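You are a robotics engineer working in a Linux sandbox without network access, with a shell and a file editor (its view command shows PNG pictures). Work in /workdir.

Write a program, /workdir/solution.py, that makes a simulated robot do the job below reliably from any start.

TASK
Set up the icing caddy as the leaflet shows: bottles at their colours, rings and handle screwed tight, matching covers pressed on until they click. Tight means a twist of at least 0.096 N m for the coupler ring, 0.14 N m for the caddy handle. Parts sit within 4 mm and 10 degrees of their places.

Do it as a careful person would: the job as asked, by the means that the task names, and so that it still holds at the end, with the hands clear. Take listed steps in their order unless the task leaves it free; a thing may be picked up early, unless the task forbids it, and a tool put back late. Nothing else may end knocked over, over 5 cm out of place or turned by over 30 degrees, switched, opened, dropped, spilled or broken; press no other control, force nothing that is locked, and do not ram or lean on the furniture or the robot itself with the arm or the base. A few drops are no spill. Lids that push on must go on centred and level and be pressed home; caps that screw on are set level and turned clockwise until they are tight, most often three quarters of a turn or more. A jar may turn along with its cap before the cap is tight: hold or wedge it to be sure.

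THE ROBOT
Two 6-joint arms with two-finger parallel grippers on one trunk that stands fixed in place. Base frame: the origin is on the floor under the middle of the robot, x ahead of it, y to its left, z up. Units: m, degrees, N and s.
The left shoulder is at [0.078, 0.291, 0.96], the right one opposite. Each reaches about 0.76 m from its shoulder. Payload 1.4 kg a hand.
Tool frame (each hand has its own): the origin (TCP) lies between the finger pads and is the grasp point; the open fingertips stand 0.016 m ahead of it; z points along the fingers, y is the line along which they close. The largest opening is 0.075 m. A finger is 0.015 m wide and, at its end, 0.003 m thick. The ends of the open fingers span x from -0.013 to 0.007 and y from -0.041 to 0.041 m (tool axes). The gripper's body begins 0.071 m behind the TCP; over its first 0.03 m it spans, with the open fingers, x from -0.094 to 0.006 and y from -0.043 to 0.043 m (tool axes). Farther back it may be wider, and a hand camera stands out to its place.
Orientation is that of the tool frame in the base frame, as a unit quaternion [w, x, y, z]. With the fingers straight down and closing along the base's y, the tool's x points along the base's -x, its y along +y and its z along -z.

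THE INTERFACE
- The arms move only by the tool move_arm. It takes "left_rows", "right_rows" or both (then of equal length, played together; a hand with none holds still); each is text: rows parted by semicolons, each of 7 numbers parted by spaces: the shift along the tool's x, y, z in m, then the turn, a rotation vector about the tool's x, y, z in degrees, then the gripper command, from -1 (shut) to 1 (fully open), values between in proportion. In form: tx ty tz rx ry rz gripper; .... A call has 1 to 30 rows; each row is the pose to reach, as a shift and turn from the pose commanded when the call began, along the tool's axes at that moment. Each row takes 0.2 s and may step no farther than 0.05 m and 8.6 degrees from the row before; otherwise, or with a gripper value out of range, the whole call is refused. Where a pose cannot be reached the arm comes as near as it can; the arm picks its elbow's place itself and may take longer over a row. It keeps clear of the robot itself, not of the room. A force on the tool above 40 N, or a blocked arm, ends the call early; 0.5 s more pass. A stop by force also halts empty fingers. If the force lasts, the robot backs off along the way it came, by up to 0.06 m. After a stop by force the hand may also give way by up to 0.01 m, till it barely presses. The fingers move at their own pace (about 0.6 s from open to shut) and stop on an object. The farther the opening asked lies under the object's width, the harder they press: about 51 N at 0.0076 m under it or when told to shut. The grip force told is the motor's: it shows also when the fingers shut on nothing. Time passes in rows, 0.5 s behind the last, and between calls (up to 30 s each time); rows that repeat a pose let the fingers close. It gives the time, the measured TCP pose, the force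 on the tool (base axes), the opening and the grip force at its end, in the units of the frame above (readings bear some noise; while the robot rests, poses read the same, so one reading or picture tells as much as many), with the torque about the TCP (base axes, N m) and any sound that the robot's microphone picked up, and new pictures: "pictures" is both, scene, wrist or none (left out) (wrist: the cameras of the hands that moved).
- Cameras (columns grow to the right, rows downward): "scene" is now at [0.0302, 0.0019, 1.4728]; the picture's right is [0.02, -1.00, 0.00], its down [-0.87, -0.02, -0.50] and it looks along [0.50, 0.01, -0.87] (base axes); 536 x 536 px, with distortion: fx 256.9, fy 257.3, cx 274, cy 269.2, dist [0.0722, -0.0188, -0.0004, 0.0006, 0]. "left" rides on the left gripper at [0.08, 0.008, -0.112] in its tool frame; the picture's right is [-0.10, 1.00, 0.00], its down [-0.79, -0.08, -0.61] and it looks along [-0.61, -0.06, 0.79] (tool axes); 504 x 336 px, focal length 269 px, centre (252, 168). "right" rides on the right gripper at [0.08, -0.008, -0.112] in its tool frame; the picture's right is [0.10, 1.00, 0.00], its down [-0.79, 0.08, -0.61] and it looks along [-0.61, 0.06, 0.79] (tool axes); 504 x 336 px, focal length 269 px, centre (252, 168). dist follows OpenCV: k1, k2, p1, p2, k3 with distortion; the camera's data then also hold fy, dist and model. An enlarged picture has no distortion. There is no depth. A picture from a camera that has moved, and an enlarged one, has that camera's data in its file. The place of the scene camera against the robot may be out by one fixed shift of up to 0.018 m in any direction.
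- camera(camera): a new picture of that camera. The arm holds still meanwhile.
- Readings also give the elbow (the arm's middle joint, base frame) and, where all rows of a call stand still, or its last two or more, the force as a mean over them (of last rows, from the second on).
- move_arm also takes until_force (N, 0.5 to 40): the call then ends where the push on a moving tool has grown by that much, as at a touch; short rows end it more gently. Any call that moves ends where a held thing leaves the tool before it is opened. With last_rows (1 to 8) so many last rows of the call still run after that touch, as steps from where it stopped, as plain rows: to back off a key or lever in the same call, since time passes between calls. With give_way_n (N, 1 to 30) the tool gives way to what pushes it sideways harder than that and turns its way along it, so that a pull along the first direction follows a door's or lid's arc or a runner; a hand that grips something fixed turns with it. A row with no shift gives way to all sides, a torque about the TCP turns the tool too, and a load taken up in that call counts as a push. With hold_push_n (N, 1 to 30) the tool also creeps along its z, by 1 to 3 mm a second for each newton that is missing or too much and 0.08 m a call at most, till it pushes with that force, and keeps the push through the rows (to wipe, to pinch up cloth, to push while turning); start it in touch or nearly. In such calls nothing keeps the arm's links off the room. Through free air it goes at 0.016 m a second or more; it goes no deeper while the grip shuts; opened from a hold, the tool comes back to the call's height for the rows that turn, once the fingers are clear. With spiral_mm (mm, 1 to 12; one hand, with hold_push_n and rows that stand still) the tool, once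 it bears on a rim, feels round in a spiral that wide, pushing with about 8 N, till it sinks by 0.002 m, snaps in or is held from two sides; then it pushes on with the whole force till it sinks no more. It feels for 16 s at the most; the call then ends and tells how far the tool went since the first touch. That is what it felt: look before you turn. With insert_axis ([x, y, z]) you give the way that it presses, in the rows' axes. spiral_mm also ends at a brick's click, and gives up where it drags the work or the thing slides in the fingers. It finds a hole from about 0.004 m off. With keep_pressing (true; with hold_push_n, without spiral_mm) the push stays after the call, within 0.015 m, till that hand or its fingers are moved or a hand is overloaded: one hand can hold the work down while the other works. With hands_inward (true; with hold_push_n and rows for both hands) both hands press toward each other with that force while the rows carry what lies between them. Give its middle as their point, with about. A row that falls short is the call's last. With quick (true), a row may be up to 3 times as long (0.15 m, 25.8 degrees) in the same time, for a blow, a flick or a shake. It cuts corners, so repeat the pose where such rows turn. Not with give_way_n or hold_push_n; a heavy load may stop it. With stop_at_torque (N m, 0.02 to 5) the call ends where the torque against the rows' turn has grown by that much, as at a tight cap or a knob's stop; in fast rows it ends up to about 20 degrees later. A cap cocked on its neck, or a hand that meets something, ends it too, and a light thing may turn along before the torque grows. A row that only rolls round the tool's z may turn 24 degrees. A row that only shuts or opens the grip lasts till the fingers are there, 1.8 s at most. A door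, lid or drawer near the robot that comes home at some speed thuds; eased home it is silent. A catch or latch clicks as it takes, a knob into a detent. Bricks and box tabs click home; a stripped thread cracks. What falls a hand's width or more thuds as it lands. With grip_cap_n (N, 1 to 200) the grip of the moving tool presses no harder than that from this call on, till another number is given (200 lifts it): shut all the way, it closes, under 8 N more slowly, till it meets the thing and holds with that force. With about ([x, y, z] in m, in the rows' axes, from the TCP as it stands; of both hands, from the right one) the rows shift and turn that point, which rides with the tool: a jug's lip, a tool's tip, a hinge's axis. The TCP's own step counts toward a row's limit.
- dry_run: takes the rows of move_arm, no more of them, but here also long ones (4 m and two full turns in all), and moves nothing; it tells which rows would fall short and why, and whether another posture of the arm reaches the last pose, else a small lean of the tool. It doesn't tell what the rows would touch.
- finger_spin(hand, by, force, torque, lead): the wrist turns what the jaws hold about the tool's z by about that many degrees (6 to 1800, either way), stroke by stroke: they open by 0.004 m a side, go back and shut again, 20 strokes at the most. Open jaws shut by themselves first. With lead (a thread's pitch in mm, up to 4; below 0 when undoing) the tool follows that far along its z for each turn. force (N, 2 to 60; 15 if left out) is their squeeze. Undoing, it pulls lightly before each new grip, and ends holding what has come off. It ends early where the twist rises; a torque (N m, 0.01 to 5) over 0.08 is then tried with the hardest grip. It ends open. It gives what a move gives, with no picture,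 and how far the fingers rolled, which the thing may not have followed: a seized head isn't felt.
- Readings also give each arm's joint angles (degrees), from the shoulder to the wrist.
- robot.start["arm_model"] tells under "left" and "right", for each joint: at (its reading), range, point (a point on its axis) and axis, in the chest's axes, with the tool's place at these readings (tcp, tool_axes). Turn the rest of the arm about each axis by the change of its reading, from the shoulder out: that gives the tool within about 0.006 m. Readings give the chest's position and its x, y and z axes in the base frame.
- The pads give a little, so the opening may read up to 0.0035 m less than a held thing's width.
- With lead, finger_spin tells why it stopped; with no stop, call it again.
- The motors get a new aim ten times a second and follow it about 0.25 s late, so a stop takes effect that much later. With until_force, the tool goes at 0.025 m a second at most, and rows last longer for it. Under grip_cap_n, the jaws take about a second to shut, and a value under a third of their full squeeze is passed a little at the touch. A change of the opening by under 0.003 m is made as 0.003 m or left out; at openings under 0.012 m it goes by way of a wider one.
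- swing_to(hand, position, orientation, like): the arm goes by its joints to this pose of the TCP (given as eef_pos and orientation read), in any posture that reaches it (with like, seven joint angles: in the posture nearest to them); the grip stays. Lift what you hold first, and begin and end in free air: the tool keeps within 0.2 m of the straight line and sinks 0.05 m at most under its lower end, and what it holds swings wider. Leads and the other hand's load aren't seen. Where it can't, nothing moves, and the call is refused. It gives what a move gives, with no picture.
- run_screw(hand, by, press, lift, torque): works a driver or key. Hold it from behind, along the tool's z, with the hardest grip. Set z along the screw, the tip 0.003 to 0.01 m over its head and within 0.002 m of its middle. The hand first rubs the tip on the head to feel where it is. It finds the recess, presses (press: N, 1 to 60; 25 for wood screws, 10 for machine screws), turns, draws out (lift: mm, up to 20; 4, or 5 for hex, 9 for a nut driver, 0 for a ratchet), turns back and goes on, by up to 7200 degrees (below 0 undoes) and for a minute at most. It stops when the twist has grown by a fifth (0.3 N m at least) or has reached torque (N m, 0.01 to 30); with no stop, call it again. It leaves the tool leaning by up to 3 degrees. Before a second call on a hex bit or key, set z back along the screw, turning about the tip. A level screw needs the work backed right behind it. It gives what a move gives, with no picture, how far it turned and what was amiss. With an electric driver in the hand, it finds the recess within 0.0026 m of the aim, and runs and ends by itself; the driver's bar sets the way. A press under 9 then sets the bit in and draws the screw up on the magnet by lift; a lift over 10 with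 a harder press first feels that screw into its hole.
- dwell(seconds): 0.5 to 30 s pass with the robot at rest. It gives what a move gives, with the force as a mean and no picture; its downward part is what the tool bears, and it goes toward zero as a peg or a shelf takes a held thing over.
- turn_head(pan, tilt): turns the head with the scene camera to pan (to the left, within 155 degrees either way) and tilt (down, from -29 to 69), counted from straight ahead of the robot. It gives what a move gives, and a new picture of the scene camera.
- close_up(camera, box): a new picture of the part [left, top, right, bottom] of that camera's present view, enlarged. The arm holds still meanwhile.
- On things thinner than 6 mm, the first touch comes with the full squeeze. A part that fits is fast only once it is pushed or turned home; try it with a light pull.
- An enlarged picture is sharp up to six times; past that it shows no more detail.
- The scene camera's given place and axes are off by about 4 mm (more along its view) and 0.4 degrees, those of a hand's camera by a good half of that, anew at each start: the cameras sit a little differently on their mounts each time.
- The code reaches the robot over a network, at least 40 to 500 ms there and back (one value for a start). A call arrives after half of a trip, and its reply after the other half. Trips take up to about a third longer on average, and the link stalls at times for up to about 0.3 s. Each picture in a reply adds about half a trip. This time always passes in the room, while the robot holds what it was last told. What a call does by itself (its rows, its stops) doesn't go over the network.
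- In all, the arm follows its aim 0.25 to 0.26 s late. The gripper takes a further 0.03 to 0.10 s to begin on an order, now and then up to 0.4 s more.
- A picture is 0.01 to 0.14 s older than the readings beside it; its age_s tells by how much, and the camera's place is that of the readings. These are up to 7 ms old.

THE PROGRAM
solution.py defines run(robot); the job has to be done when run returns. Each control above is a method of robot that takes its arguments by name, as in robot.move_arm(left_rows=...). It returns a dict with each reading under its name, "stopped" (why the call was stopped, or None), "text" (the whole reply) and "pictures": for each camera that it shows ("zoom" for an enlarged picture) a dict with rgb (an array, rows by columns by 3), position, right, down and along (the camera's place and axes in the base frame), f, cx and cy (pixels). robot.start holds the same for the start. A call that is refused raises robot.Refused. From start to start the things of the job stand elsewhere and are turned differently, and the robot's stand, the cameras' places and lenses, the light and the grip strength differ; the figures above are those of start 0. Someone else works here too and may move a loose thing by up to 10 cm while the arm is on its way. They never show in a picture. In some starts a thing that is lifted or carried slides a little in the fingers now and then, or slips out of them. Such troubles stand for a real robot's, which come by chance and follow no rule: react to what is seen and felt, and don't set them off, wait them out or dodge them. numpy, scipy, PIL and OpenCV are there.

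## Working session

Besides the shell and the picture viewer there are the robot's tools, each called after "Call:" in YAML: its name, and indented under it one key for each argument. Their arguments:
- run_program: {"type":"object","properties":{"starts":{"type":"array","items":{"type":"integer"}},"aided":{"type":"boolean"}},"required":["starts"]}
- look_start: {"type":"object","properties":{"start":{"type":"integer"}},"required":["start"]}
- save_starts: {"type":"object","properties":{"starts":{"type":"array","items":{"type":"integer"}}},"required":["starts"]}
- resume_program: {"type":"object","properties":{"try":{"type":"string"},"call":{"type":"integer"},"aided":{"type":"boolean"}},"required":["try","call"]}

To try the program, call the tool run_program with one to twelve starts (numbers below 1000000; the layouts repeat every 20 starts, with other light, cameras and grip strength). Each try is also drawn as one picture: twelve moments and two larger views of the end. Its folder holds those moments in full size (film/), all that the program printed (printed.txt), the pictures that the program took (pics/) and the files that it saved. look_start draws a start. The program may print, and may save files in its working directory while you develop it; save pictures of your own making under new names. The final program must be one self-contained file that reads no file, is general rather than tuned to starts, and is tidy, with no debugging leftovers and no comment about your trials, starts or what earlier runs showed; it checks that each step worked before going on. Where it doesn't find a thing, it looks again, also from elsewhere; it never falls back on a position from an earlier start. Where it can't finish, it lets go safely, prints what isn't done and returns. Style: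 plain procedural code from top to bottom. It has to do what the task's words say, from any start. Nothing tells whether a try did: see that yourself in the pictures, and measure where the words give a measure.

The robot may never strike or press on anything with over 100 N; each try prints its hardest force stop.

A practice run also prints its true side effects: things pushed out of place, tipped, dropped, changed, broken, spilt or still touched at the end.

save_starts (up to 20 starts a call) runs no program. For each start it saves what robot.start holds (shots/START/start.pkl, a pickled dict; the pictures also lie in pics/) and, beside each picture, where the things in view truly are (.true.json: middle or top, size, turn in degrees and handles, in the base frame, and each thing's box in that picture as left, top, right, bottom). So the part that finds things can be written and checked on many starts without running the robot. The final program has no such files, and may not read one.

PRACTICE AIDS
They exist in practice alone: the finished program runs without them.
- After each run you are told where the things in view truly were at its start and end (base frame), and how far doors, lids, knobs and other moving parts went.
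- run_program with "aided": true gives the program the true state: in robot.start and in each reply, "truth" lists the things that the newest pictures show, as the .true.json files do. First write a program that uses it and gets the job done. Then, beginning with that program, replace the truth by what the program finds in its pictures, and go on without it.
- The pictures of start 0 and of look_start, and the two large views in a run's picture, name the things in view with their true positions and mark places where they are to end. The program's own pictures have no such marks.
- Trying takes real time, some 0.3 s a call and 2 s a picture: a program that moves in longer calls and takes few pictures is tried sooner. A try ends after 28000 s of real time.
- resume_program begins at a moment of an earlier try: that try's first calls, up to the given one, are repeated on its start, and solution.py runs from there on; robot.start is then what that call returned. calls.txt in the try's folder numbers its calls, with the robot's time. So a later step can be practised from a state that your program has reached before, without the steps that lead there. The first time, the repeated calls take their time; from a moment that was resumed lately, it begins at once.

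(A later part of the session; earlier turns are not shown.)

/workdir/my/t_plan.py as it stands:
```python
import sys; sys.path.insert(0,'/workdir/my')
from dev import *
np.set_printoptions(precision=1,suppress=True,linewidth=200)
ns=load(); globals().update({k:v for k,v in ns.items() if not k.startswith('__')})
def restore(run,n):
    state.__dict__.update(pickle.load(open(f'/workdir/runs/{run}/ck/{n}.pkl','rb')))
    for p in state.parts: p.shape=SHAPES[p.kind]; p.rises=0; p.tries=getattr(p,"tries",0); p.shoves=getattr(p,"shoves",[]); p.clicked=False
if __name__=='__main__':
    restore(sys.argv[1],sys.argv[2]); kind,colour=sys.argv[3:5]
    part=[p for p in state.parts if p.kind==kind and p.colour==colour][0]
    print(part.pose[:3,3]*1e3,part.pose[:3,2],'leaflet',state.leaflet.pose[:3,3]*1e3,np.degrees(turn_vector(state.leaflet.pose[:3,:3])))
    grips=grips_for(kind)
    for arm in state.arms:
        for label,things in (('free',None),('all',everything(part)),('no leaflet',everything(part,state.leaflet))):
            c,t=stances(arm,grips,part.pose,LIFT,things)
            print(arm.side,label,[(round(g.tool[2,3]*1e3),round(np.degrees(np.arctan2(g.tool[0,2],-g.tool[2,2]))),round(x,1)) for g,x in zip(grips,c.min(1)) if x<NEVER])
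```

```bash
cd /workdir && wc -l my/src/* && cat my/src/i_plan.py
```

```text
    91 my/src/a_head.py
    68 my/src/b_shapes.py
    58 my/src/c_kit.py
   169 my/src/d_vision.py
   222 my/src/e_arm.py
   146 my/src/f_room.py
   110 my/src/g_look.py
   265 my/src/h_find.py
   296 my/src/i_plan.py
   507 my/src/j_hand.py
   163 my/src/k_job.py
  2095 total
# ---------------------------------------------------------------- choosing grips

# Where a part is taken, in mm: height on its axis, width there, the pad's point that lies on the axis
# (ahead of the TCP); then the grip's cost, and whether it serves to fit the part or only to move it about.
HOLDS = {"brush": [(58, 9.6, 4, 0, True), (58, 9.6, 15, 1.5, True), (70, 9.6, 15, 2, True)],
         "bottle": [(50, 41, 5, 0, True), (62, 41, 8, 0.7, True), (35, 41, 4, 0.7, False),
                    (18, 41, 9, 2.5, False), (92, 28.4, 6, 3, False)],
         "tip": [(13.5, 23.6, 8, 0, True), (12, 23.6, 12, 1.5, True), (9, 24.5, 13.5, 2.5, False)],
         "ring": [(10, 37.4, 10, 0, True), (6, 37.4, 10, 1, False)],
         "cover": [(27, 31, 3, 0, True), (27, 31, 8, 0.4, True), (27, 31, 12, 1.5, True),
                   (11, 31, 9, 2, False)],
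         "handle": [(150, 30.6, 4, 0, True), (150, 30.6, 9, 0.7, True), (95, 15, 8, 0, False), (95, 15, 12, 1, False)]}
SPINS = pose(axes=turn(np.outer(np.arange(0, 360, 15) * DEG, UP)))
PLAY, SKEW_PLAY = 11 * MM, 12 * MM
LIFT = 35 * MM * UP
NEVER = 1e3


@functools.cache
def grips_for(kind):
    """The tool's poses in the part's frame; the fingers come at any angle in a plane through its axis."""
    shape, grips = SHAPES[kind], []

    def add(axes, height, width, depth, cost, fitting):
        tool = pose(UP * height * MM - axes @ [0.5 * MM, 0, depth * MM], axes)
        back = 32 * MM - apply(inverse(tool), shape.corners)[:, 2].min()
        grips.append(Record(tool=tool, width=width * MM, cost=cost, fitting=fitting, back=min(back, 0.11),
                            flat=kind == "bottle" and width > 40))

    for height, width, depth, cost, fitting in HOLDS[kind]:
        for angle in range(-160, 161, 10):
            awkward = min((abs(angle) - 35) ** 2 / 1000, 1.2) + 0.7 * (angle < 0)
            add(hand_axes(0, angle * DEG), height, width, depth, cost + awkward, fitting and abs(angle) <= 70)
    if kind == "cover":
        for angle, spin, depth in itertools.product((90, -90), (0, 5, 10), (5, 11)):
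            add(turn(UP * spin * DEG) @ turn([angle * DEG, 0, 0]), 20, 40, depth, 1 + depth / 10, False)
    itself = [thing(kind, shape, np.eye(4))]
    return [grip for grip in grips
            if gaps(apply(grip.tool[None], hand_skin(grip.width)), itself, floor=False).min() > -1.5 * MM]


def backed(tools, distance):
    return tools @ pose(-np.multiply.outer(distance, UP))


def stances(arm, grips, frame, onward, things=None):
    """The cost of each grip at each spin round a part; without things only reach and the ground count."""
    tools = frame @ SPINS @ np.array([grip.tool for grip in grips])[:, None]
    square = np.arange(len(SPINS)) % (len(SPINS) // 4) == 0
    widths = np.array([grip.width for grip in grips])
    downward = (tools[..., 2, 2] < -0.25) & ((abs(tools[..., 2, 1]) < 0.55) | (widths[:, None] <= 0))
    rows, columns = np.nonzero(downward & np.array([square | (not grip.flat) for grip in grips]))
    here = tools[rows, columns]
    ways = np.stack([here, shifted(here, onward), backed(here, np.array([grip.back for grip in grips])[rows])])
    joints, margin = joints_for(arm, ways)
    margin = margin.min(0)
    cost = (2 * np.exp(-margin / (6 * DEG)) + 0.3 * (joints[0, :, 5] / (90 * DEG)) ** 2
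            + 0.5 * (joints[0, :, 4] / (60 * DEG) - 1.5) ** 2 + 4 * here[:, 2, 1] ** 2)
    room = np.where(margin > 3 * DEG, FAR, -FAR)
    for width in np.unique(widths):
        which = np.flatnonzero((widths[rows] == width) & (room > 0))
        skin = hand_skin(width + PLAY)
        heights = here[which, 2, :3] @ skin.T + here[which, 2, 3:] - 0.02 * norm(skin)
        over_ground = heights.min(1) - (ground(frame[:3, 3]) if things is None else state.table)
        room[which] = np.where(over_ground > 0, over_ground, -FAR)
        which = which[over_ground > 0]
        if things is not None and len(which):
            room[which] = things_room(arm, ways[:, which], joints[:, which], width + PLAY, things)
    costs = np.full(tools.shape[:2], NEVER)
    costs[rows, columns] = np.where(room > -5 * MM, cost + 2.5 * np.exp(-room / (2 * MM)), NEVER)
    return costs, tools


def things_room(arm, ways, joints, opening, things):
    """The clearance on the way in and out. Fixed things must stay clear; loose ones may be brushed at a cost."""
    loose = [one for one in things if one.kind in SHAPES and one.seat is None]
    fixed = [one for one in things if not any(one is other for other in loose)]
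    tools = np.concatenate([ways, pose((ways[:1, :, :3, 3] + ways[2:, :, :3, 3]) / 2, ways[0, :, :3, :3])])
    firm, soft = (hand_room(tools.reshape(-1, 4, 4), opening, group).reshape(4, -1).min(0) for group in (fixed, loose))
    firm = np.minimum(firm, arm_room(arm, joints.reshape(-1, 6), things).reshape(3, -1).min(0))
    return np.where(firm > 0.5 * MM, np.minimum(firm, soft), -FAR)


def free_frames(part, tilts=None):
    """Poses on free ground in which the part could be put down, standing or lying, or at the given tilts."""
    things = [one for one in everything(part) if one.kind != "tray"]
    grid = np.mgrid[-0.22:0.2:0.02, -0.33:0.34:0.02, 0:1].reshape(3, -1).T + state.caddy.pose[:3, 3]
    grid[:, 2] = ground(grid)
    frames = []
    for tilt in tilts or {"tip": (0, 108), "handle": (86.5,), "brush": (90,)}.get(part.kind, (0, 90)):
        radius = part.shape.size if tilt else part.shape.corners[:, 0].max()
        rim = in_plane(np.linspace(0, 2 * np.pi, 16), np.full(16, np.pi / 2))
        even = (ground(grid[:, None] + rim * (radius + 5 * MM)) == grid[:, 2:]).all(1)
        around = grid[:, None] + np.vstack([rim * radius, rim * (radius + 25 * MM), rim * radius / 2]) + UP * 10 * MM
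        room = np.where(even, gaps(around, things, floor=False).min(1), -1)
        for _ in range(8):
            spot = grid[(room - 0.02 * abs(grid[:, 0] - 0.36)).argmax()]
            if room.max() < -12 * MM:
                break
            room[norm(grid - spot) < 0.09] = -1
            for azimuth in range(0, 360, 30) if tilt else (0, 30, 60) if part.kind == "bottle" else (0,):
                axes = turn(UP * azimuth * DEG) @ turn([0, tilt * DEG, 0])
                frames.append(settle(part.shape, pose(spot - axes @ part.shape.middle, axes)))
    return frames


def free_turns(arm, grips, part, frame):
    """For each grip and spin, how far the hand can go clockwise round the part from there."""
    near = [Record(tool=grip.tool, width=grip.width + 3 * MM, back=5 * MM, flat=False) for grip in grips]
    free = stances(arm, near, frame, 5 * MM * UP, everything(part))[0] < 2.2
    steps = np.cumprod([np.roll(free, k, axis=1) for k in range(len(SPINS))], axis=0).sum(0)
    return (steps - 1) * 2 * np.pi / len(SPINS)


def view_room(arm, tools, point):
    """How far the hand and the forearm stay from the head camera's line of sight to the point."""
    eye = (state.head_error @ camera_pose(state.head))[:3, 3]
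    elbow, end = links(arm.sign, joints_for(arm, tools)[0])[1:3]
    forearm = np.linspace(elbow, end, 8, axis=1) + arm.model[18:]
    wrist = apply(tools, np.array([[-TOOL_OFFSET, 0, -TOOL_LENGTH]]))
    hand, limb = (norm(np.cross(points - eye, unit(point - eye))).min(1)
                  for points in (apply(tools, hand_skin(30 * MM)), np.concatenate([forearm, wrist], 1)))
    return np.minimum(hand, limb - 50 * MM)


def taking_costs(arm, grips, frame, things):
    """As stances, where a part lies. A lying part may also be taken askew by its sides, which turns it straight."""
    results = [stances(arm, grips, frame, LIFT, things)]
    if 60 * DEG < tilt_of(frame) < 120 * DEG:
        wide = [Record(**{**vars(grip), "width": grip.width + SKEW_PLAY}) for grip in grips]
        by_ends = np.array([[abs(grip.tool[2, 1]) > 0.7] for grip in grips])
        for skew in (-22 * DEG, 22 * DEG):
            pivot = apply(frame, UP * np.median([grip.tool[2, 3] for grip in grips]))
            costs, tools = stances(arm, wide, turned(frame, UP * skew, pivot), LIFT, things)
            results.append((costs + 3 + NEVER * by_ends, tools))
    return [np.concatenate(column, axis=1) for column in zip(*results)]


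def fitting_costs(arm, grips, part, seat):
    """As stances, at the seat. The handle's foot has to stay in sight of the head camera."""
    costs, tools = stances(arm, grips, seat.pose, seat.lift * UP, everything(part))
    costs[[not grip.fitting for grip in grips]] = NEVER
    if part.kind == "handle":
        room = view_room(arm, tools[costs < NEVER], apply(seat.pose, UP * 20 * MM))
        costs[costs < NEVER] += np.where(room > 18 * MM, 0, NEVER)
    return costs, tools


def failures(part, arm, grip):
    return sum(side == arm.side and tool[:3, 2] @ grip.tool[:3, 2] > 0.95 for side, tool in part.failed)


def plan(part, seat):
    """The first leg of the cheapest way to the seat, with stops on the table where the grip has to change, if any."""
    grips, things = grips_for(part.kind), everything(part)
    frames, exact = [part.pose, seat.pose], [True, True]

    def rate(index):
        results = [taking_costs(arm, grips, part.pose, things) if index == 0 else
                   fitting_costs(arm, grips, part, seat) if index == 1 else
                   stances(arm, grips, frames[index], LIFT, things if exact[index] else None) for arm in state.arms]
        return np.array([costs for costs, _ in results]), results[0][1]

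    rated = [rate(0), rate(1)]
    if rated[1][0].min() >= NEVER:
        raise Trouble(f"there is no room to fit the {name(part)}")
    penalty = np.array([3 + grip.cost + 1.5 * failures(part, arm, grip) for arm in state.arms for grip in grips])
    while True:
        best = np.array([costs.min(2).ravel() for costs, _ in rated], np.float32)
        legs = np.array([(row + penalty + best).min(1) for row in best])
        total, before = dijkstra(legs, indices=1, return_predecessors=True)
        path = [0]
        while path[-1] != 1:
            path.append(before[path[-1]])
        rough = [index for index in path if not exact[index]]
        if len(frames) == 2 and total[0] > 8 and (more := free_frames(part)):
            frames, exact = frames + more, exact + [False] * len(more)
            rated += [rate(index) for index in range(2, len(frames))]
        elif total[0] >= NEVER:
            return None
        elif rough:
            exact[rough[0]] = True
            rated[rough[0]] = rate(rough[0])
        else:
            break
    side, index = divmod((best[0] + penalty + best[path[1]]).argmin(), len(grips))
    pick, put = (rated[k][1][index, rated[k][0][side, index].argmin()] for k in path[:2])
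    say("PLAN", name(part), state.arms[side].side, round(np.arctan2(grips[index].tool[0, 2], -grips[index].tool[2, 2]) / DEG), round(total[0], 1), len(path) - 1, joints_for(state.arms[side], pick)[0] // DEG, joints_for(state.arms[side], put)[0] // DEG)
    askew = rated[0][0][side, index].argmin() >= len(SPINS)
    return Record(arm=state.arms[side], grip=grips[index], pick=pick, put=put, frame=frames[path[1]],
                  last=path[1] == 1, play=SKEW_PLAY * askew)


def present_grip(arm):
    return Record(tool=inverse(arm.grip), width=arm.hold.width, back=arm.hold.back, flat=arm.hold.flat)


def spare_place(arm):
    """The tool's pose and the part's, for putting the held part down as it lies in the fingers, at worst aslant."""
    grips = [present_grip(arm)]
    for tilts in (None, (70, 110), (45, 135), (20, 0, 180)):
        frames = free_frames(arm.held, tilts)
        for drop in np.array([0, 5, 10, 20]) * MM:
            raised = sorted((shifted(frame, UP * drop) for frame in frames),
                            key=lambda frame: stances(arm, grips, frame, LIFT)[0].min())
            for frame in raised[:20]:
                costs, tools = stances(arm, grips, frame, LIFT, everything())
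                if costs.min() < 6:
                    return tools[0, costs.argmin()], frame
    raise Trouble(f"there is no place to put the {name(arm.held)} down")


# Stances for pushing, round the fingertips. A hand that is rolled far, to reach farther, keeps its fingers together.
PUSHERS = [Record(tool=backed(pose(axes=hand_axes(0, tilt * DEG) @ turn(UP * roll * DEG)), 16 * MM),
                  width=-10 * MM * (abs(roll) > 20), back=45 * MM, flat=False)
           for tilt in range(10, 71, 5) for roll in range(-60, 61, 20)]
# Where the fingers cannot get behind a part, they rake over it: how deep under its top, how far behind it, the risk.
RAKES = np.array([(12, 8, 4), (5, 20, 6), (5, 8, 6), (5, 0, 7), (5, -6, 9)]) * [MM, MM, 1]
STROKES = np.array([25, 50, 75]) * MM


def pushed(part, shift):
    """Where a push takes a part; a lying tip rolls round its point."""
    across = np.cross(UP, part.pose[:3, 2])
    sideways = shift @ across * (part.kind == "tip")
    rolled = turned(part.pose, -UP * np.arctan(sideways / (35 * MM)), apply(part.pose, UP * 54 * MM))
    return shifted(rolled, shift - sideways * across)


def ease_at(part, frame):
    """What it would cost to take the part if it lay there, flat on a side; with no grip, how far off it is."""
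    axis, across = frame[:3, 2], np.cross(UP, frame[:3, 2])
    if norm(across) > 0.5:
        frame = pose(frame[:3, 3], np.column_stack([np.cross(unit(across), axis), unit(across), axis]))
    frame, grips = settle(part.shape, frame), grips_for(part.kind)
    cost = min(taking_costs(arm, grips, frame, everything(part))[0].min() for arm in state.arms)
    from_shoulder = norm([frame[0, 3] - 0.06, abs(frame[1, 3]) - 0.3])
    return min(cost, 8) + np.interp(from_shoulder, [0.2, 0.42, 0.62, 0.82], [6, 0, 6, 36])


def pushes(part, hands, start, way, lengths, risk, drop=0):
    """The best stance for each push, given by how far hand and part go. The hand sinks to the start by the drop."""
    things, worst = everything(part), 0
    risk += 2 * sum(way @ earlier > 0.8 for earlier in part.shoves)
    for by_hand, by_part in lengths:
        push, end = way * by_hand, pushed(part, way * by_part)
        room = gaps(apply(end[None], part.shape.skin) + UP * 3 * MM, things, floor=False).min()
        if room < 0 or not on_table(apply(end, part.shape.middle), 30 * MM):
            return
        rated = [stances(arm, hands, start, push, things) for arm in state.arms]
        worst, tools = np.maximum(worst, [costs for costs, _ in rated]), shifted(rated[0][1], UP * drop)
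        for side, index, spin in zip(*np.nonzero(worst < NEVER)):
            way_in = backed(tools[index, spin], np.array([0, 15, 30]) * MM)
            if hand_room(way_in, hands[index].width + 20 * MM, [part], floor=False).min() < 2 * MM + drop / 3:
                worst[side, index, spin] = NEVER
        if worst.min() >= NEVER:
            return
        side, index, spin = np.unravel_index(worst.argmin(), worst.shape)
        yield Record(cost=worst.min() + ease_at(part, end) + risk, arm=state.arms[side], hand=hands[index],
                     tool=tools[index, spin], push=push, drop=drop, end=end)


def tugs(part):
    """As pushes, but with the near end of a long part pinched between the fingertips."""
    way = unit(part.pose[:3, 2] * [1, 1, 0]) * -np.sign(part.pose[0, 2])
    points = apply(part.pose, part.shape.edges[:, :3])
    end = points[points @ way > (points @ way).max() - 5 * MM]
    width = np.ptp(end @ np.cross(UP, way))
    pinch = np.r_[end.mean(0)[:2], end[:, 2].max() - 0.17 * width] - way * 8 * MM
    hands = [Record(tool=backed(pose(axes=hand_axes(yaw * DEG, tilt * DEG)), 11 * MM), width=width, back=45 * MM,
                    flat=True) for tilt in range(30, 66, 2) for yaw in (-15, 0, 15)]
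    return pushes(part, hands, pose(pinch, turn(UP * np.arctan2(way[1], way[0]))), way, zip(STROKES, STROKES), 2)


def best_shove(part):
    """The push or pull that brings a part to where it is easiest to take."""
    skin, middle = apply(part.pose, part.shape.skin), apply(part.pose, part.shape.middle)
    low, top = ground(middle) + np.clip(middle[2] - ground(middle), 12 * MM, 18 * MM), skin[:, 2].max()
    options = list(tugs(part)) if part.shape.height > 0.1 and tilt_of(part.pose) > 70 * DEG else []
    styles = [(low, 18 * MM, 0, 0)] + [(top - depth, run_up, risk, depth + 16 * MM) for depth, run_up, risk in RAKES]
    for way, (height, run_up, risk, drop) in itertools.product(COMPASS, styles):
        # A part that could roll off is best pushed lengthwise; a bottle crosswise, so that it falls on a side.
        rolling = abs(way @ np.cross(UP, part.pose[:3, 2])) * {"bottle": -1, "tip": 0}.get(part.kind, 1)
        behind = run_up - ((skin - middle) @ way).min()
        lengths = zip(STROKES + run_up, STROKES)
        if drop and rolling > 0.5:
            # It rolls under the fingers at half their pace, and would shoot away if they ran off its top.
            lengths = [(2 * behind - 4 * MM, behind - 2 * MM)] if rolling > 0.9 else []
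        start = pose(np.r_[middle[:2], height] - way * behind)
        options += pushes(part, PUSHERS, start, way, lengths, risk + 2 * rolling, drop)
    if not options:
        raise Trouble(f"neither a grip nor a push reaches the {name(part)}")
    say("SHOVE", name(part), [(round(float(o.cost), 1), o.arm.side, (o.push / MM).round()[:2].tolist(), round(o.drop / MM), round(o.hand.width / MM)) for o in sorted(options, key=lambda o: o.cost)[:4]])
    return min(options, key=lambda option: option.cost)
```

```bash
cd /workdir && cat tmp/t_sh2.py && cat my/x30.py && cat my/build.sh
```

```text
import sys; sys.path.insert(0,'/workdir/my')
from t_plan import *
ns['say']=lambda *a: print(*a); ns['note']=lambda *a: None
restore('033_start55',1185)
part=[p for p in state.parts if name(p)=='red cover'][0]; P=part.pose
for dx in (-60,-40,-20,0,8,16,26,34):
    part.pose=shifted(P,[dx*MM,0,0]); t=time.time(); print(dx,apply(part.pose,part.shape.middle)*1e3)
    try: m=best_shove(part); print('   tilt',round(np.degrees(np.arccos(-m.tool[2,2]))),'roll',round(np.degrees(np.arcsin(m.tool[2,1]))),m.tool[:3,3]*1e3,round(time.time()-t,1))
    except Trouble as e: print(e)


def fetch_far():
    survey()
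    part = next(p for p in state.parts if name(p) == "red cover")
    choose([part])
    say("   AT", (apply(part.pose, part.shape.middle) / MM).round(), [(t['centre'], t['yaw'], t['tilt']) for t in state.robot.truth or [] if t['name'] == 'red tip cover'])
    leg = plan(part, seat_for("cover", "red"))
    if leg is None:
        return shove(part)
    park(other_than(leg.arm))
    part.failed.append((leg.arm.side, leg.grip.tool))
    pick(part, leg)
    state.got = True


def experiment(robot):
    if resumed(robot):
        for _ in range(6):
            if not finished(("bottle", "yellow")):
                attempt(bring, "bottle", "yellow")
        print("Done" if finished(("bottle", "yellow")) else "Not done")
        return
    prepare(robot)
    state.got = False
    for _ in range(9):
        if not state.got:
            checkpoint("cover", "red")
            attempt(fetch_far)
    print("Done" if state.got else "Not done")
#!/bin/bash
# build.sh            -> final program; build.sh dbg -> with logging; build.sh x1 -> experiment my/x1.py with logging
cd /workdir
if [ -z "$1" ]; then cat my/src/*.py | grep -vE '^\s*(say|note|tell|checkpoint)\(' | sed -e :a -e '/^\n*$/{$d;N;ba' -e '}' > solution.py
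elif [ "$1" = dbg ]; then cat my/src/*.py my/dbg.py > solution.py
else cat my/src/*.py my/$1.py my/dbg.py > solution.py; fi
python3 my/lint.py; wc -l solution.py
```

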